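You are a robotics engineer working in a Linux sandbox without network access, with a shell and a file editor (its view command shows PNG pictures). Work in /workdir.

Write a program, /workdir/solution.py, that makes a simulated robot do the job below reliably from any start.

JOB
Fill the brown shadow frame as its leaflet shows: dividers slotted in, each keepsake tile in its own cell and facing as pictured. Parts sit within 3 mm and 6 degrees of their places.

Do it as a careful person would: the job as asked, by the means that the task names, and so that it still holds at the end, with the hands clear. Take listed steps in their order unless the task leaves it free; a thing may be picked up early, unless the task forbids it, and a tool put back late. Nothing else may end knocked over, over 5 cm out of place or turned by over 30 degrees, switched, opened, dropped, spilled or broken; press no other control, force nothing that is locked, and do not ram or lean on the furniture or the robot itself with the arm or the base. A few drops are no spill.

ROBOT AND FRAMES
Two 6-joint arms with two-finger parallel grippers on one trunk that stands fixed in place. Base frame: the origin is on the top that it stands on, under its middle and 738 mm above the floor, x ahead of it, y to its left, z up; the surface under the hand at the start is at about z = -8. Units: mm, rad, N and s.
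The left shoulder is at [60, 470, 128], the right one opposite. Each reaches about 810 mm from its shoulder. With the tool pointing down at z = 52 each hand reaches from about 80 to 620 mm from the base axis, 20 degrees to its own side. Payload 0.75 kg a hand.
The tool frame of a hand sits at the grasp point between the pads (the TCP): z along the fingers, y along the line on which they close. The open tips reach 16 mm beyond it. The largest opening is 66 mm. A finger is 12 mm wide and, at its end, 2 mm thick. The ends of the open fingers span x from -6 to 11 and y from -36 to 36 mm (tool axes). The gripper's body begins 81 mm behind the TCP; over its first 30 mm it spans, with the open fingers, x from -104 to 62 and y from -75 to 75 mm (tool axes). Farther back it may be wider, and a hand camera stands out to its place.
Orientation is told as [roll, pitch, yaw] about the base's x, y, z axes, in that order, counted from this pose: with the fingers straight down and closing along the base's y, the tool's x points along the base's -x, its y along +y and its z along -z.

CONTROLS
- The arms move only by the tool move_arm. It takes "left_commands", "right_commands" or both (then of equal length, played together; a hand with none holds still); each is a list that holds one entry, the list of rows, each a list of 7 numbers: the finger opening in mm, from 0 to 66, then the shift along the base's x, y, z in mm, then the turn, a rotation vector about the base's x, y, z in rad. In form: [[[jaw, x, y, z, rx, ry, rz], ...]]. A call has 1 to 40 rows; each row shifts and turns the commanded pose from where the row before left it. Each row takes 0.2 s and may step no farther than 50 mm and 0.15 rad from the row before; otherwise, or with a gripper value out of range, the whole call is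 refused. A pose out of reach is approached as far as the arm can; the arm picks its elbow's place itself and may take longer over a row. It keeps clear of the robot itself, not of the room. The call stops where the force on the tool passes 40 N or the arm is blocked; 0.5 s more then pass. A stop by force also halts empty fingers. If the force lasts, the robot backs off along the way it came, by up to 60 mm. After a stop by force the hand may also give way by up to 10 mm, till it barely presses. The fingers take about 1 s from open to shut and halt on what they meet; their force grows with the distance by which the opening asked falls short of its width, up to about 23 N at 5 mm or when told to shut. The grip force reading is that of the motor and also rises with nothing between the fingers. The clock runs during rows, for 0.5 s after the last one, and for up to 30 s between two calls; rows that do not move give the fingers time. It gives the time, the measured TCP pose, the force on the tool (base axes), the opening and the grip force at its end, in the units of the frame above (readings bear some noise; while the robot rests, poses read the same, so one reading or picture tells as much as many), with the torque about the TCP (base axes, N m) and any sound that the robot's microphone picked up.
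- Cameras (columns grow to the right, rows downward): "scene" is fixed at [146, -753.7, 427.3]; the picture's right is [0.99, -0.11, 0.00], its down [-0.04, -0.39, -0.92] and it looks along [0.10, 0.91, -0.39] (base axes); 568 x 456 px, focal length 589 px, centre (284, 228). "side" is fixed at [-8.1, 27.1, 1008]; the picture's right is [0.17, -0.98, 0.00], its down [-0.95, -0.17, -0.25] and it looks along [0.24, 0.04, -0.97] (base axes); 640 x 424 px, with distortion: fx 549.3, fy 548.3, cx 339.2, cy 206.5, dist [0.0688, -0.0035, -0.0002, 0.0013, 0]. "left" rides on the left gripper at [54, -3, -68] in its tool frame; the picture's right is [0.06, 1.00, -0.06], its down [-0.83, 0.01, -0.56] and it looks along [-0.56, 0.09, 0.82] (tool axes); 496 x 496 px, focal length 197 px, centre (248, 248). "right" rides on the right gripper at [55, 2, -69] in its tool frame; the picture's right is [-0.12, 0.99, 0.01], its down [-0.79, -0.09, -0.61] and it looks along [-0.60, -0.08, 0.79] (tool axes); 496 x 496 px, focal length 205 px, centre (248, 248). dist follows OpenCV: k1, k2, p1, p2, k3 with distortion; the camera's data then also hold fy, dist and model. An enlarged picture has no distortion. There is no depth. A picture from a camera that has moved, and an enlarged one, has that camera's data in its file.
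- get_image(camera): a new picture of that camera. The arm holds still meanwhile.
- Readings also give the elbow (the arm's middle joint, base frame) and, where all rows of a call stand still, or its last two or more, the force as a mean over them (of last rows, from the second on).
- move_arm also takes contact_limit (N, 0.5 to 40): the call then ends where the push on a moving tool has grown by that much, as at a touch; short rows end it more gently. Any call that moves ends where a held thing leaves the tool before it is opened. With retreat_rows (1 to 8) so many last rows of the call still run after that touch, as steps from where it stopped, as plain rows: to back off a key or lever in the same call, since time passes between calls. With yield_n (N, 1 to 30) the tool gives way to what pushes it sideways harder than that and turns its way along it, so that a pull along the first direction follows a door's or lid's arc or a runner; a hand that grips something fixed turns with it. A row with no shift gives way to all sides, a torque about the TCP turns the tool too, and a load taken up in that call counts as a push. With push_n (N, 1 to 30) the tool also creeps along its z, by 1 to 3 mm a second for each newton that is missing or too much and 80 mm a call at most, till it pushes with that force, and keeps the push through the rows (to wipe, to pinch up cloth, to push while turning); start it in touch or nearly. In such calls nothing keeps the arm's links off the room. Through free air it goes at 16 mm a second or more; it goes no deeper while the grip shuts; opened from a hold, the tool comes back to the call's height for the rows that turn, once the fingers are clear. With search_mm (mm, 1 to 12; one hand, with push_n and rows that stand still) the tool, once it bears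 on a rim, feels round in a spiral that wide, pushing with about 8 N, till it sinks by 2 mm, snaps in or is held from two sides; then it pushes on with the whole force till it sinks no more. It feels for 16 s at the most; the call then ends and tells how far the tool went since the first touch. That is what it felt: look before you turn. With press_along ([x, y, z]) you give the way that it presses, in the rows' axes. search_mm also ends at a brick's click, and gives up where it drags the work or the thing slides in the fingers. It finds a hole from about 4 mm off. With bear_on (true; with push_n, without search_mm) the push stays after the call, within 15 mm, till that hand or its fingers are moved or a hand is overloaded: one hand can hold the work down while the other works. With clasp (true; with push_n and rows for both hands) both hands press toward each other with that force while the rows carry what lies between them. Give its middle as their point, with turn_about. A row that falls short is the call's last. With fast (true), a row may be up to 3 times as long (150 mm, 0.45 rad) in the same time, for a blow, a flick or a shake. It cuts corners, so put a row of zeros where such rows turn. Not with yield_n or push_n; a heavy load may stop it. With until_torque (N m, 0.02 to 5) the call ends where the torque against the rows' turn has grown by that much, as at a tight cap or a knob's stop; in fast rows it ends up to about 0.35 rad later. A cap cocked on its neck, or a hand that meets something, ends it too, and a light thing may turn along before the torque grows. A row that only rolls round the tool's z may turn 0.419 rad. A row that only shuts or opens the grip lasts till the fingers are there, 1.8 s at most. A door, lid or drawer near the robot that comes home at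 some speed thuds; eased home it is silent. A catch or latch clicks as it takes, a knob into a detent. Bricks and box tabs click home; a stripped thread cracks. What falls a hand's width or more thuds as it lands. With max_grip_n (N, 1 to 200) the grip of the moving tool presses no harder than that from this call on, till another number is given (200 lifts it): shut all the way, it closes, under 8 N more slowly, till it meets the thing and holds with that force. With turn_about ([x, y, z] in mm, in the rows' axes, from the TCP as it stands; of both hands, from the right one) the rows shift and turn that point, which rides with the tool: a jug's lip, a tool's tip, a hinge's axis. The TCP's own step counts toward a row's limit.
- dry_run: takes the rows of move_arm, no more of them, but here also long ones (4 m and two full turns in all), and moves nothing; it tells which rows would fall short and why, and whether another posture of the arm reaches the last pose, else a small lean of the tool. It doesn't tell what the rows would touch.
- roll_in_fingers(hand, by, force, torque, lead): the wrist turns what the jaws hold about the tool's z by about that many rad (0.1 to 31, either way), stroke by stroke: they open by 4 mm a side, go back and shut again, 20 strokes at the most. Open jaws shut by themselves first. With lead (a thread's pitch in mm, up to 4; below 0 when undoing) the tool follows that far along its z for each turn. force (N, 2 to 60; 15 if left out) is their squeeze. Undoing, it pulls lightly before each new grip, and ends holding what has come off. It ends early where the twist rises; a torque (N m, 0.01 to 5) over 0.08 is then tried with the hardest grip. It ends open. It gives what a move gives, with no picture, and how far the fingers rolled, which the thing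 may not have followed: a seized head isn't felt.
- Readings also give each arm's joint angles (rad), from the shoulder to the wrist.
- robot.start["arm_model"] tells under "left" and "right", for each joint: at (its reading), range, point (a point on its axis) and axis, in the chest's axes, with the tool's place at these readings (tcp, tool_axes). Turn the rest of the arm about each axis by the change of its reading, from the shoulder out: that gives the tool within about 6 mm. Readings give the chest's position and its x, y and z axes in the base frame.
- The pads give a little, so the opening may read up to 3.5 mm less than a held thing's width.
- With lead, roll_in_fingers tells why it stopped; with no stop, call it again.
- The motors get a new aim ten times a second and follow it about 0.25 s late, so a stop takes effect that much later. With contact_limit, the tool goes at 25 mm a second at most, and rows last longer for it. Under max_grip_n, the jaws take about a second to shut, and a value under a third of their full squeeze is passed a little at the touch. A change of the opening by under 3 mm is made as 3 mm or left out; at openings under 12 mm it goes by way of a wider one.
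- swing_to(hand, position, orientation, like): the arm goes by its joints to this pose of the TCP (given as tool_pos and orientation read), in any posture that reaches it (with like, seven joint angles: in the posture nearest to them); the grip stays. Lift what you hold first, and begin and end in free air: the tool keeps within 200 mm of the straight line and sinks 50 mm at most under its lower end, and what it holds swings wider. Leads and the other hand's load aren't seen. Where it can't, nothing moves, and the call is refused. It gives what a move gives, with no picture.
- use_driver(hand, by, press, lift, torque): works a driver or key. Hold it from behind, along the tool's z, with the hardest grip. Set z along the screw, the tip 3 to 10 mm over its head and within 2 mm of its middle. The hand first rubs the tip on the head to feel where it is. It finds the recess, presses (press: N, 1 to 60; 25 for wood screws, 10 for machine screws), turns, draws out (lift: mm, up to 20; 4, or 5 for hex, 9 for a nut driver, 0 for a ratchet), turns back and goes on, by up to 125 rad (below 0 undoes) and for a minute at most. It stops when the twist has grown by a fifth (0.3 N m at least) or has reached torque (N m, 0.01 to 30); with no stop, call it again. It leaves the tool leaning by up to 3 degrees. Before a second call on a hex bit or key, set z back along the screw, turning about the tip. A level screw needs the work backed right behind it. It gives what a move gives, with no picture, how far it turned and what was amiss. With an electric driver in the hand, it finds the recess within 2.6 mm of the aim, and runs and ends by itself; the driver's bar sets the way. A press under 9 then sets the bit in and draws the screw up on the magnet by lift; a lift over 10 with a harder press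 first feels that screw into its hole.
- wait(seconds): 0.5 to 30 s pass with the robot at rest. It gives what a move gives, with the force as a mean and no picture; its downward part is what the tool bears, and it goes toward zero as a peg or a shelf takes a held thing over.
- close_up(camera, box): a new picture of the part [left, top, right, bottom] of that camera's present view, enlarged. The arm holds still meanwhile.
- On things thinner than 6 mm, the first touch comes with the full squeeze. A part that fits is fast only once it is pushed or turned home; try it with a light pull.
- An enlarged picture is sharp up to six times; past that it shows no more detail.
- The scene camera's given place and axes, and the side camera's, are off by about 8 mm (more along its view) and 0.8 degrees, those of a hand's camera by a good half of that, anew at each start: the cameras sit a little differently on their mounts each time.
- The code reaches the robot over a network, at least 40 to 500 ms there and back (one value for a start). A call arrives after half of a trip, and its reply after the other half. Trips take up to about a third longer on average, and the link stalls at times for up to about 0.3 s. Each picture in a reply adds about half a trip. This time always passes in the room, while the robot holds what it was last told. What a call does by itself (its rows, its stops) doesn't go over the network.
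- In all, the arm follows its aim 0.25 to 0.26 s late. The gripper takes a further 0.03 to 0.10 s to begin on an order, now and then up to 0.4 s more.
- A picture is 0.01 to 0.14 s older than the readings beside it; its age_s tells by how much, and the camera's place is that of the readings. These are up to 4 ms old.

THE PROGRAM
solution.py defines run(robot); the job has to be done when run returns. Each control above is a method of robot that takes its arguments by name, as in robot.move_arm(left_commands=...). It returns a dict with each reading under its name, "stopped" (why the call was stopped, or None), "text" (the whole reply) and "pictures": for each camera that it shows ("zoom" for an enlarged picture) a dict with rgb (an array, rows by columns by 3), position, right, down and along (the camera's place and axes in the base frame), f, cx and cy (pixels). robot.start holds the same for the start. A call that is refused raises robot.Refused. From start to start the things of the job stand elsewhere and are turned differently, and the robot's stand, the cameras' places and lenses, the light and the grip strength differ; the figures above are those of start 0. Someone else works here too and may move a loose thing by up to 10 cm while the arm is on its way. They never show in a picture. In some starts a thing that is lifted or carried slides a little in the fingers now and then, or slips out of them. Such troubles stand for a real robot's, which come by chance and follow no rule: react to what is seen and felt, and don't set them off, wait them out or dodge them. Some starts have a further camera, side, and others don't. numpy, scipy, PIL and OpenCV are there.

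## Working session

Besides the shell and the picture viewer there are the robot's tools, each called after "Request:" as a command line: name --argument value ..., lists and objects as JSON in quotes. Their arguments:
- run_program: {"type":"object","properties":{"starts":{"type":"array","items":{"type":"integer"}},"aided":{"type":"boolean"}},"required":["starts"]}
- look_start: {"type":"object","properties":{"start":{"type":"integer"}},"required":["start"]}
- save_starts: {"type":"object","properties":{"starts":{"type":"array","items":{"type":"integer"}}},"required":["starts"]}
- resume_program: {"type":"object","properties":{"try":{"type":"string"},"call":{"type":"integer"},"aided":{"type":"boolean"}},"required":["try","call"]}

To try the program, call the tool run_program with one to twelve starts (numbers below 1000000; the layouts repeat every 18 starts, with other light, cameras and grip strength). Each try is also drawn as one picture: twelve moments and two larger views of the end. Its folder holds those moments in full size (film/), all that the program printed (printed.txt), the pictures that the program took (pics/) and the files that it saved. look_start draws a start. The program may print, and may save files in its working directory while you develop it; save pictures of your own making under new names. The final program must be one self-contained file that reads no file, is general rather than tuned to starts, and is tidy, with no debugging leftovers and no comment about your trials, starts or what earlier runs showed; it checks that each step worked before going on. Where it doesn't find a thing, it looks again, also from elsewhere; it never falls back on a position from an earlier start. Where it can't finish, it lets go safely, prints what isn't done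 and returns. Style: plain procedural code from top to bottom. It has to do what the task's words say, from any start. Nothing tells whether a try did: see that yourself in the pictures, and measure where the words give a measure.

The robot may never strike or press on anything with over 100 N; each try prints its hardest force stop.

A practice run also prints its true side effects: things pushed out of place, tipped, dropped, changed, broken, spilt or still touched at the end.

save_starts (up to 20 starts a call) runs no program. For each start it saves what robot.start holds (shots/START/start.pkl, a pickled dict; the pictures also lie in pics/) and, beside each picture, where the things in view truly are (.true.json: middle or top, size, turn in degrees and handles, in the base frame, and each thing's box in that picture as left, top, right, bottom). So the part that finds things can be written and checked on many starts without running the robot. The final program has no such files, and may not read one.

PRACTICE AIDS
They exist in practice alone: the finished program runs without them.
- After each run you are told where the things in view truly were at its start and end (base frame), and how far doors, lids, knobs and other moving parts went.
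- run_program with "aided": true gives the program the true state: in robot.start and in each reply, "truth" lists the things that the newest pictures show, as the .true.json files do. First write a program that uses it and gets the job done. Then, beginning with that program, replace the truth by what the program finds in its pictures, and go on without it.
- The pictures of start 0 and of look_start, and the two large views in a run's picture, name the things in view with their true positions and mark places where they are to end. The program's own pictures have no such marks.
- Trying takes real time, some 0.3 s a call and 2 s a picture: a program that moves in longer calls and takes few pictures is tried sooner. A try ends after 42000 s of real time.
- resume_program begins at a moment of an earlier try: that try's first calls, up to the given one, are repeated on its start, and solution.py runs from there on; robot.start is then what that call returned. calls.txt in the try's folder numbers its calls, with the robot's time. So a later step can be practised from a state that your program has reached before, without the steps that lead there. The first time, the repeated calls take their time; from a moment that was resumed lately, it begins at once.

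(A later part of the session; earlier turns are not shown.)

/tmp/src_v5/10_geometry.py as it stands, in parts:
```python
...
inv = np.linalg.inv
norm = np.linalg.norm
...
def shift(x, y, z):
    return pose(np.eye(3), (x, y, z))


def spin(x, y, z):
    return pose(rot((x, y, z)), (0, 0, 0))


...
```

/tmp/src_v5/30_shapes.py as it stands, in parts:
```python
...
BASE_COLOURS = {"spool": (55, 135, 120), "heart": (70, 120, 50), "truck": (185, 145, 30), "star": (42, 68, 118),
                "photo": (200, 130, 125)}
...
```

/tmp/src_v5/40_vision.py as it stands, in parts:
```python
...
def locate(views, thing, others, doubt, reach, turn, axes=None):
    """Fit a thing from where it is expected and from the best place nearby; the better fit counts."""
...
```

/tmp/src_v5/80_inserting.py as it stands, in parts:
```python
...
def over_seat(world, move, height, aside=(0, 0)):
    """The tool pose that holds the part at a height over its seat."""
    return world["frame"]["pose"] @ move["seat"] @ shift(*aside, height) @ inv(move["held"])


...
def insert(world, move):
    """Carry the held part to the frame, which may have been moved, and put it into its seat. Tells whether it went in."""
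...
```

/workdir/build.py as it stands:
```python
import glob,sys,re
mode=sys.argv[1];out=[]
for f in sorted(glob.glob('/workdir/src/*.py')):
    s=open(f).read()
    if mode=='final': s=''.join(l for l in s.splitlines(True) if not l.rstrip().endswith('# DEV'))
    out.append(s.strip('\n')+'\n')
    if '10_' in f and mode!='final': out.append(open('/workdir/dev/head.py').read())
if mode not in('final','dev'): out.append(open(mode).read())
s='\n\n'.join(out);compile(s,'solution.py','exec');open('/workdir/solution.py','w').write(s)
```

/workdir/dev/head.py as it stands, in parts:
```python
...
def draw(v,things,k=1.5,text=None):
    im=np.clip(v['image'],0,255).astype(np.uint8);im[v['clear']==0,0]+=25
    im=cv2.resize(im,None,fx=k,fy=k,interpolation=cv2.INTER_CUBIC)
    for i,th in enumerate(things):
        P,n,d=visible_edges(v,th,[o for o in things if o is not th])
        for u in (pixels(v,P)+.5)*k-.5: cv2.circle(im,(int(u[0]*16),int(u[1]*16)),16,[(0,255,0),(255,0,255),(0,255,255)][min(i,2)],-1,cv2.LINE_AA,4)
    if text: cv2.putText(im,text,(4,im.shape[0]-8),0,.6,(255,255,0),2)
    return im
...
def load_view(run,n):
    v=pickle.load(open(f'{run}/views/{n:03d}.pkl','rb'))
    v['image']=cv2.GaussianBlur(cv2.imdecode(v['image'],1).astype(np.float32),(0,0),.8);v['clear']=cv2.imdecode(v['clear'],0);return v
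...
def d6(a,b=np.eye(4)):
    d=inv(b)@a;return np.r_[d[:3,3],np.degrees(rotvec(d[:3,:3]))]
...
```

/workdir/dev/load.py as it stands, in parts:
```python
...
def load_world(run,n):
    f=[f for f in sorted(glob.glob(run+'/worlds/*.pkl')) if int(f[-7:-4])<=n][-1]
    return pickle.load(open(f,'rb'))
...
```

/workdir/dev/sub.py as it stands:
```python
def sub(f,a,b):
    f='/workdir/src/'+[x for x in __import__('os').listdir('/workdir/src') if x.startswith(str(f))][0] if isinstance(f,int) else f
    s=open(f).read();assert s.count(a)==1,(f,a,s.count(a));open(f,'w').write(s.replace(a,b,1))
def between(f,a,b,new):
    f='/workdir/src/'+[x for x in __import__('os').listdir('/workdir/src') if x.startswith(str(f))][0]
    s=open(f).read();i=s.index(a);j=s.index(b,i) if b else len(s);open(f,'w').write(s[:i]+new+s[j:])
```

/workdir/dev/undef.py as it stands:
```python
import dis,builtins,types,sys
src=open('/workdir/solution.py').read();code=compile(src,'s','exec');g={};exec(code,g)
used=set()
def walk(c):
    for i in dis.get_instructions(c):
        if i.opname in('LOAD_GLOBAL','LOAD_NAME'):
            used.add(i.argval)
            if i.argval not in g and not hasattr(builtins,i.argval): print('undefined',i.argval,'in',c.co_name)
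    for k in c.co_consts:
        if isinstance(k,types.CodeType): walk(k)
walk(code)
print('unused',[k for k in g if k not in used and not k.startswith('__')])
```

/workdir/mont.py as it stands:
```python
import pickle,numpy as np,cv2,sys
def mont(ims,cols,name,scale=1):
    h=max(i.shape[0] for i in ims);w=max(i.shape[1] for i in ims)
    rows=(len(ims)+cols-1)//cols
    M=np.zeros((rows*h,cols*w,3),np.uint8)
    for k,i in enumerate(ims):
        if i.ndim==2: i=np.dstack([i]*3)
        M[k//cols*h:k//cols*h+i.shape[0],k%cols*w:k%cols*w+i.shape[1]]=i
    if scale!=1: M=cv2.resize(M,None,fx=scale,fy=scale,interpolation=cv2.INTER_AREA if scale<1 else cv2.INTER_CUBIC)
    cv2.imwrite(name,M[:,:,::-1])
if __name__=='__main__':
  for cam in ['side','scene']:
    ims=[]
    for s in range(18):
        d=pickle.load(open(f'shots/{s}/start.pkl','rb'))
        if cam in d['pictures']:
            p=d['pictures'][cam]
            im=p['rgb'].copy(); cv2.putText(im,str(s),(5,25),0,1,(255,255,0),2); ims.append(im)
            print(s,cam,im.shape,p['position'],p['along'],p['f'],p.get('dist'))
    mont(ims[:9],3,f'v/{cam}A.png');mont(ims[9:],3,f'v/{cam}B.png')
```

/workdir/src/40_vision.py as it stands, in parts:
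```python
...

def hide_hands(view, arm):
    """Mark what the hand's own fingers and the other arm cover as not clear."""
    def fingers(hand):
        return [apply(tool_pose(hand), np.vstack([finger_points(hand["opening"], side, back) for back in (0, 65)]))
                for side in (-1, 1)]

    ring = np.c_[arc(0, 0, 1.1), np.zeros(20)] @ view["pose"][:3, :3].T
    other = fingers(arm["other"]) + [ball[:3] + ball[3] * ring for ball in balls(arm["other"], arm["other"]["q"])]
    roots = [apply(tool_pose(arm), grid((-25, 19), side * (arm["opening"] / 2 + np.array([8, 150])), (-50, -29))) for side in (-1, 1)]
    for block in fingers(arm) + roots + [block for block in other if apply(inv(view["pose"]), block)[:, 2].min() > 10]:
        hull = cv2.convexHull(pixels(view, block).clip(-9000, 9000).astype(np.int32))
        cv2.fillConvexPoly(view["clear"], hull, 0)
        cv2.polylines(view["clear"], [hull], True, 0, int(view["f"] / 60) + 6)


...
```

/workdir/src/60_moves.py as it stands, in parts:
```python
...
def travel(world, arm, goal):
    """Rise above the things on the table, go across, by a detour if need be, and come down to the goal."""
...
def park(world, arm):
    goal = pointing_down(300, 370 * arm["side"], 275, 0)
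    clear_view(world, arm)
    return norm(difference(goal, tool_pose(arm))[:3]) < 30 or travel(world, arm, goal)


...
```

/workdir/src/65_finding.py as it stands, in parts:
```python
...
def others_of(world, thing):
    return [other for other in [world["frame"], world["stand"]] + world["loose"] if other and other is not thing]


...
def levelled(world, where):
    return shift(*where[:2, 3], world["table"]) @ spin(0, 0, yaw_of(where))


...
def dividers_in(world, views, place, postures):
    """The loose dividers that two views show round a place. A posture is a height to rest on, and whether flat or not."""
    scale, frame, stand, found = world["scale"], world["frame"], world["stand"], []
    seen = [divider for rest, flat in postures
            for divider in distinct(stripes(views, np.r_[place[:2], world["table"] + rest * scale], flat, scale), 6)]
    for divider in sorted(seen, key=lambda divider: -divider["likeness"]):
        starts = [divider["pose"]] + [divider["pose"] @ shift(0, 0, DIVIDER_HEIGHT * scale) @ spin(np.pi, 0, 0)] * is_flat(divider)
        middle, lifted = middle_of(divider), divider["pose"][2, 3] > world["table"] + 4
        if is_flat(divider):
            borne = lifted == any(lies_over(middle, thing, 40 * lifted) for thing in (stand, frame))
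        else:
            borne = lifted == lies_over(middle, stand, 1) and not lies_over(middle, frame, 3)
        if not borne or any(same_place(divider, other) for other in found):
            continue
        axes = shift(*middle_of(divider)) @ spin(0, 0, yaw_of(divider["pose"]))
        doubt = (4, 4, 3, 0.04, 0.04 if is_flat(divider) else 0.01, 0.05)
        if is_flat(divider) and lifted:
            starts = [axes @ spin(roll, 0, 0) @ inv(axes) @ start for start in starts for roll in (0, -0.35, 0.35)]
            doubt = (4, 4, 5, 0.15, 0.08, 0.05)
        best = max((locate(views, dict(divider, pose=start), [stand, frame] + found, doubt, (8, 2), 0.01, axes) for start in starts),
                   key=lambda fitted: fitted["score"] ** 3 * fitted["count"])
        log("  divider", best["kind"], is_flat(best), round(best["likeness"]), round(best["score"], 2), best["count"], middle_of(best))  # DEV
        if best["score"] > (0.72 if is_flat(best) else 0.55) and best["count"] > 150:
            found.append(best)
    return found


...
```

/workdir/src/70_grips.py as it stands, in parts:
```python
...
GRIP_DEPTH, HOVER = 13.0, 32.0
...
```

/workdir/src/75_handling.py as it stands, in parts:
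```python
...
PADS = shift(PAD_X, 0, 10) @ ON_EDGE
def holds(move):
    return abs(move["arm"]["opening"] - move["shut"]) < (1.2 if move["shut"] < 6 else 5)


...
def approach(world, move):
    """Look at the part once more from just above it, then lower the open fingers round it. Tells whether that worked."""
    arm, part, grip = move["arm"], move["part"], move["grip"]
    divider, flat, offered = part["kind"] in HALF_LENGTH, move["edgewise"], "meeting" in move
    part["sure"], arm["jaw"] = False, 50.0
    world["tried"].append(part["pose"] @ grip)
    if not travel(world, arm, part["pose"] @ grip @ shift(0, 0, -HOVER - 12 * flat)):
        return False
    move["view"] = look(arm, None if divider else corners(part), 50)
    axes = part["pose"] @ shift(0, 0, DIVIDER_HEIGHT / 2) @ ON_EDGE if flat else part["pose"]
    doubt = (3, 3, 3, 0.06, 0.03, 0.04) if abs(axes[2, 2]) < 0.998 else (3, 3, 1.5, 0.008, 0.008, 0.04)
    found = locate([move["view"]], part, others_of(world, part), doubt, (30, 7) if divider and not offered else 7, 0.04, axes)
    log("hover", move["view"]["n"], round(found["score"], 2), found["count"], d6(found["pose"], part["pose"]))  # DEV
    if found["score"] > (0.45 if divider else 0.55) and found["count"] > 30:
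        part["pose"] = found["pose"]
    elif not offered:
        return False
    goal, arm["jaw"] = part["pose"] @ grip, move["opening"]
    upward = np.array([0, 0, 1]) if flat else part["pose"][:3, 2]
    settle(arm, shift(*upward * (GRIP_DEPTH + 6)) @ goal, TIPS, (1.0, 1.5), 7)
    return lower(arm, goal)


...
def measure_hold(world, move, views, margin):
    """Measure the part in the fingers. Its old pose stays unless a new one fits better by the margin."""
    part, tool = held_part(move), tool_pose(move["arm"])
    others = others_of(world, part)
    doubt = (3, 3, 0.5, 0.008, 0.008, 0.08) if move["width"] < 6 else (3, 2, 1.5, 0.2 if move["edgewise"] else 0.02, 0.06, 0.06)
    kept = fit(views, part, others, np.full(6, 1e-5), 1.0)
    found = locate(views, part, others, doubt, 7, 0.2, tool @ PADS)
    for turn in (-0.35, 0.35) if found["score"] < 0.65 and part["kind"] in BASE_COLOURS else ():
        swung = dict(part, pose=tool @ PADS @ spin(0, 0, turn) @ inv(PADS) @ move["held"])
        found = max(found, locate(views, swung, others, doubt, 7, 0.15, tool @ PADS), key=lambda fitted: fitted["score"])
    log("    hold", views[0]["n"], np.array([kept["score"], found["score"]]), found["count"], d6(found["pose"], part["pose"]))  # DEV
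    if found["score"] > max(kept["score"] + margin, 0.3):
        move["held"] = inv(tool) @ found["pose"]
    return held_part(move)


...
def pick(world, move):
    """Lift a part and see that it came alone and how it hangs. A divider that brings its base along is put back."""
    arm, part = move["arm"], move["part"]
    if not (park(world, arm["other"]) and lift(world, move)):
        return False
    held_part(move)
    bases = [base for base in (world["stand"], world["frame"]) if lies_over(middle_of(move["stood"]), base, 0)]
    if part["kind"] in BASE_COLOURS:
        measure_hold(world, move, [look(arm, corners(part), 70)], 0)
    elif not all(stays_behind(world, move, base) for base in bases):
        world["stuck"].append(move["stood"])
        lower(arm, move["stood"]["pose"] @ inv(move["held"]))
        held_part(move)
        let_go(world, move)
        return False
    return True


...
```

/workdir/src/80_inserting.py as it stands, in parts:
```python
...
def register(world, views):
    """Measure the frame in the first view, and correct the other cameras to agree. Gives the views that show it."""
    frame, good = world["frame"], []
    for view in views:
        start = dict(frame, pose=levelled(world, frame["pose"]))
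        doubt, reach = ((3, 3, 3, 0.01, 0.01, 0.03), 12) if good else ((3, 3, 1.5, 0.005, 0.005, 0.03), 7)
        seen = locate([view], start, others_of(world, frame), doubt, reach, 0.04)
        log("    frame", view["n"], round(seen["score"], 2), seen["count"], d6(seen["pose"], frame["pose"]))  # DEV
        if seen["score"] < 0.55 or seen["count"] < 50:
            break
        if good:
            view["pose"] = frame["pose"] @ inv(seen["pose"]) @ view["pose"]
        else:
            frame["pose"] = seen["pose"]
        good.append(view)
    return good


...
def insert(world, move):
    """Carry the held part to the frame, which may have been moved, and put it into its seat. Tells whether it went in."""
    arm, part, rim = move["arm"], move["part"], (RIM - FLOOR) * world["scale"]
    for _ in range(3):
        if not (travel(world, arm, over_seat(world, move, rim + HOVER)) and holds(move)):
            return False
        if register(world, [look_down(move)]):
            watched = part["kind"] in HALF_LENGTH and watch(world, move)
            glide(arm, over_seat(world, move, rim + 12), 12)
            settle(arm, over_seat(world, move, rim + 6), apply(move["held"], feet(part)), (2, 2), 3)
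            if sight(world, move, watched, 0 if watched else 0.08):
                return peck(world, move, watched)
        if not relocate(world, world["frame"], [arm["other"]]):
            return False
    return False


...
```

View /workdir/v/m.png

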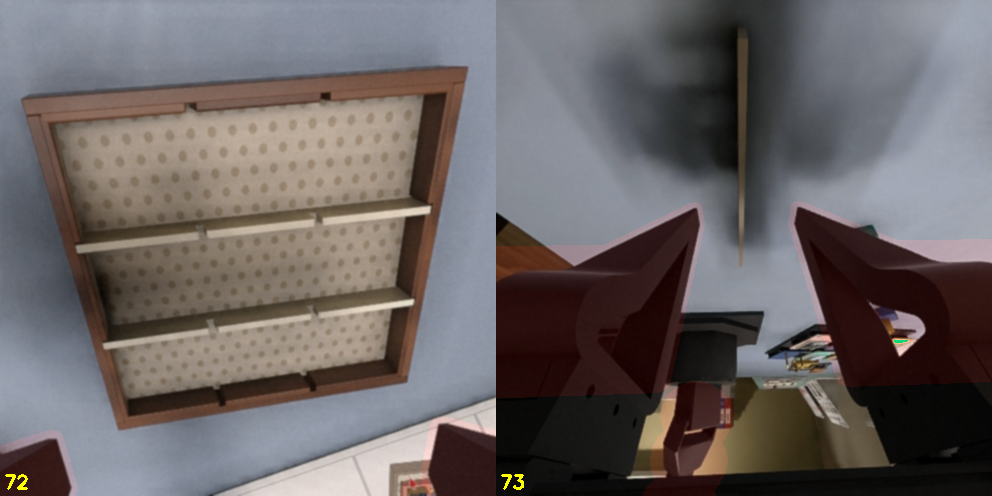

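```bash
cd /workdir && cat > dev/f1.py <<'E'
exec(open('/workdir/dev/load.py').read())
run='runs/056_start110'
world,(kind,seats,parts)=load_world(run,73)
v=load_view(run,73)
part=min(parts,key=lambda p:norm(p['pose'][:2,3]-v['pose'][:2,3]))
for reach in (7,(30,7)):
    f=locate([v],part,others_of(world,part),(3,3,1.5,.008,.008,.04),reach,.04,part['pose'])
    print(reach,f['score'],f['count'],d6(f['pose'],part['pose']))
E
python3 dev/f1.py; grep -h "    hold" runs/056_*/log.txt runs/048_*/log.txt | python3 -c "
import sys,re
import numpy as np
S=[]
for l in sys.stdin:
    v=[float(x) for x in re.findall(r'-?\d+\.?\d*',l)]
    S.append(max(v[1:3]))
print(np.histogram(S,np.arange(0,1.05,.1)))
"
```

```text
7 0.8869565217391304 115 [ 0.37 -0.63  0.1   0.06  0.04 -0.01]
(30, 7) 0.9294117647058824 85 [23.98 -0.67  0.07 -0.    0.   -0.  ]
(array([  0,   0,   1,   2,  10,  34,  75, 213, 223,  84]), array([0. , 0.1, 0.2, 0.3, 0.4, 0.5, 0.6, 0.7, 0.8, 0.9, 1. ]))
```

```bash
cd /workdir && python3 - <<'E'
import sys;sys.path.insert(0,'dev')
from sub import *
sub(40,'''def hide_hands(view, arm):''','''def evidence(fitted):
    """A measure for choosing between fits of which the views show more or less."""
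    return fitted["score"] ** 3 * fitted["count"]


def hide_hands(view, arm):''')
sub(65,'''        best = max((locate(views, dict(divider, pose=start), [stand, frame] + found, doubt, (8, 2), 0.01, axes) for start in starts),
                   key=lambda fitted: fitted["score"] ** 3 * fitted["count"])
''','''        fits = [locate(views, dict(divider, pose=start), [stand, frame] + found, doubt, (8, 2), 0.01, axes) for start in starts]
        best = max(fits, key=evidence)
''')
sub(75,'''    found = locate([move["view"]], part, others_of(world, part), doubt, (30, 7) if divider and not offered else 7, 0.04, axes)
''','''    reaches = [7, (30, 7)] if divider and not offered else [7]
    found = max((locate([move["view"]], part, others_of(world, part), doubt, reach, 0.04, axes) for reach in reaches), key=evidence)
''')
sub(75,'''    for turn in (-0.35, 0.35) if found["score"] < 0.65 and part["kind"] in BASE_COLOURS else ():
        swung = dict(part, pose=tool @ PADS @ spin(0, 0, turn) @ inv(PADS) @ move["held"])
        found = max(found, locate(views, swung, others, doubt, 7, 0.15, tool @ PADS), key=lambda fitted: fitted["score"])
''','''    if part["kind"] in BASE_COLOURS:
        slips = [spin(0, 0, turn) for turn in (-0.35, 0.35) if found["score"] < 0.65]
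    else:
        slips = [shift(x, 0, 0) for x in (-28, -14, 14, 28) if found["score"] < 0.5 and len(views) > 1]
    for slip in slips:
        slipped = dict(part, pose=tool @ PADS @ slip @ inv(PADS) @ move["held"])
        found = max(found, locate(views, slipped, others, doubt, 7, 0.15, tool @ PADS), key=lambda fitted: fitted["score"])
''')
E
sed -n 1,400p runs/056_start94/log.txt | grep -n -A32 "pick heart left 1.2" | cut -c1-170 | head -70
```

```text
126:== pick heart left 1.2 [  0.    -1.33  38.04  11.24  11.24 -89.49]
127-hover 75 0.97 250 [ 1.47  0.63  0.98  0.18  0.25 -0.18]
128-shut 31.4 32.9 [ 0.88 -0.53 -0.27 -0.   -0.    0.01]
129-    hold 76 [0.43 0.92] 188 [0.   0.86 1.44 2.72 0.02 0.19]
130-    frame 77 0.59 249 [ 0.12  0.59 -3.69 -1.22 -0.14 -0.6 ]
131-    frame 78 0.47 187 [-2.5   1.17  3.33  1.04 -0.12 -1.54]
132-  sight [-1.65 -0.32 29.27 -0.21  0.21 -0.08] held [0.   0.21 0.95 2.98 0.02 0.19]
133-relocate frame 79 0.7263084650039673 0.9638418079096045 [-0.19 -0.96  3.05  1.28 -0.2   0.58]
134-no route left [299.92 370.48 280.08] [297.39 103.57  95.37]
135-set down True [98.95  0.4  -1.6 ]
136-tile heart 80 (0.98, 255, array([99.76, -0.21, -1.76, -0.4 ,  0.05, 89.89]))
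137-  facing [3.45 1.06]
138-== pick heart left 2.9 [  0.    -1.33  38.04  11.24  11.24 -89.49]
139-hover 81 0.95 249 [ 0.52  0.92  0.45  0.09  0.01 -0.01]
140-shut 31.4 32.9 [0.42 0.48 0.38 0.   0.01 0.  ]
141-    hold 82 [0.14 0.99] 189 [-0.01 -0.59  2.12 -0.51 -0.1  -0.39]
142-set down True [ 69.59 119.58  -1.2 ]
143-tile heart 83 (0.96, 245, array([ 70.92, 119.68,  -1.24,  -0.44,   0.04,   0.12]))
144-  facing [3.7  0.94]
145-== pick heart left 0.2 [  0.     2.52  39.45   0.     0.   -90.  ]
146-hover 84 0.91 261 [-1.11 -1.27  0.26 -0.67  0.21 -0.19]
147-shut 31.4 32.9 [ 0.27 -0.56 -0.06  0.01  0.   -0.  ]
148-    hold 85 [0.18 0.82] 191 [ 0.15 -0.87  0.13 -0.02 -0.22  0.04]
149-    frame 86 0.65 275 [-0.26  2.27  0.65  0.15  0.16 -0.27]
150-    frame 87 0.58 218 [ 0.07 -0.43 -2.    0.16 -0.02 -0.08]
151-    hold 87 [0.36 0.77] 178 [-0.78  1.3  -1.22  3.99  0.26 -6.07]
152-  sight [-2.16  2.31 29.3   3.78  0.41 -5.75] held [-0.63  0.15 -1.15  3.95  0.04 -6.02]
153-  peck [0. 0.] 5 [-0.06 -0.01 26.91 -0.03 -0.22  0.03]
154-    frame 88 0.68 216 [ 0.85 -0.24 -0.7   0.    0.09  0.13]
155-    hold 88 [0.72 0.81] 145 [-0.07 -0.52  0.47 -1.62  0.04 -0.39]
156-  sight [-1.16 -0.32 17.67 -1.59 -0.19 -0.46] held [-0.76 -0.39 -0.71  2.33  0.18 -6.41]
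157-  sink 0 [-1.64  3.36  6.98  0.36  0.19 -0.11] [-1.9  2.4  0.1]
158-  sink 0 [-0.22  0.41  0.72  0.03 -0.05 -0.07] [-0.8  1.3  3.5]
```

```bash
cd /workdir && python3 - <<'E'
import sys;sys.path.insert(0,'dev')
from sub import *
sub(80,'''        if not (travel(world, arm, over_seat(world, move, rim + HOVER)) and holds(move)):''','''        if not (park(world, arm["other"]) and travel(world, arm, over_seat(world, move, rim + HOVER)) and holds(move)):''')
E
cat > dev/f2.py <<'E'
exec(open('/workdir/dev/load.py').read())
run='runs/056_start94'
world,_=load_world(run,84)
ims=[]
for n in (77,78,86,87):
    v=load_view(run,n)
    f=locate([v],dict(world['frame'],pose=levelled(world,world['frame']['pose'])),[],(3,3,1.5,.005,.005,.03),7,.04)
    print(n,f['score'],f['count'],d6(f['pose'],world['frame']['pose']))
    ims.append(draw(v,[f],1.2,str(n)))
cv2.imwrite('v/m.png',np.vstack([np.hstack(ims[:2]),np.hstack(ims[2:])])[:,:,::-1])
E
python3 dev/f2.py
```

```text
77 0.5335820895522388 268 [ 0.15  0.91 -2.88 -1.25  0.19 -0.59]
78 0.4930875576036866 217 [-0.07  2.15 -0.58  0.15  0.11 -0.25]
86 0.5841269841269842 315 [-0.23  2.27  0.67  0.15  0.19 -0.28]
87 0.5394190871369294 241 [-0.17  1.81 -1.48  0.34  0.14 -0.38]
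```

View /workdir/v/m.png

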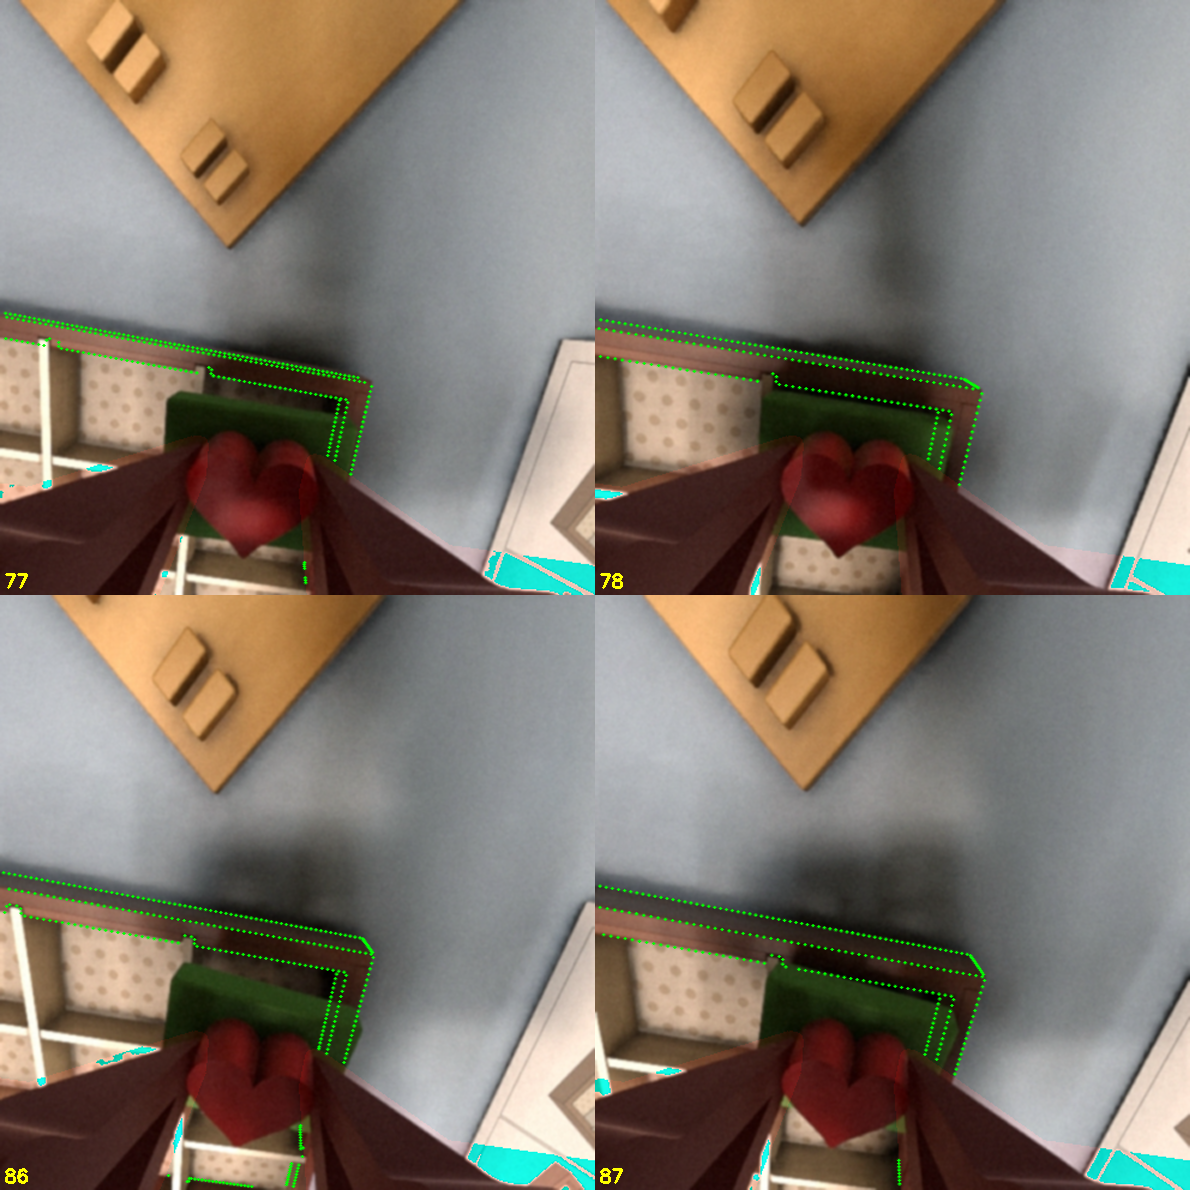

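```bash
cd /workdir && python3 - <<'E'
import sys;sys.path.insert(0,'dev')
from sub import *
sub(80,'''seen["score"] < 0.55 or seen["count"] < 50''','''seen["score"] < (0.55 if good else 0.45) or seen["count"] < 50''')
E
python3 build.py dev && python3 dev/undef.py; cp -r src /tmp/src_v6
```

```text
unused ['STAT', 'load_view', 'save', 'resume', 'truth', 'run']
```

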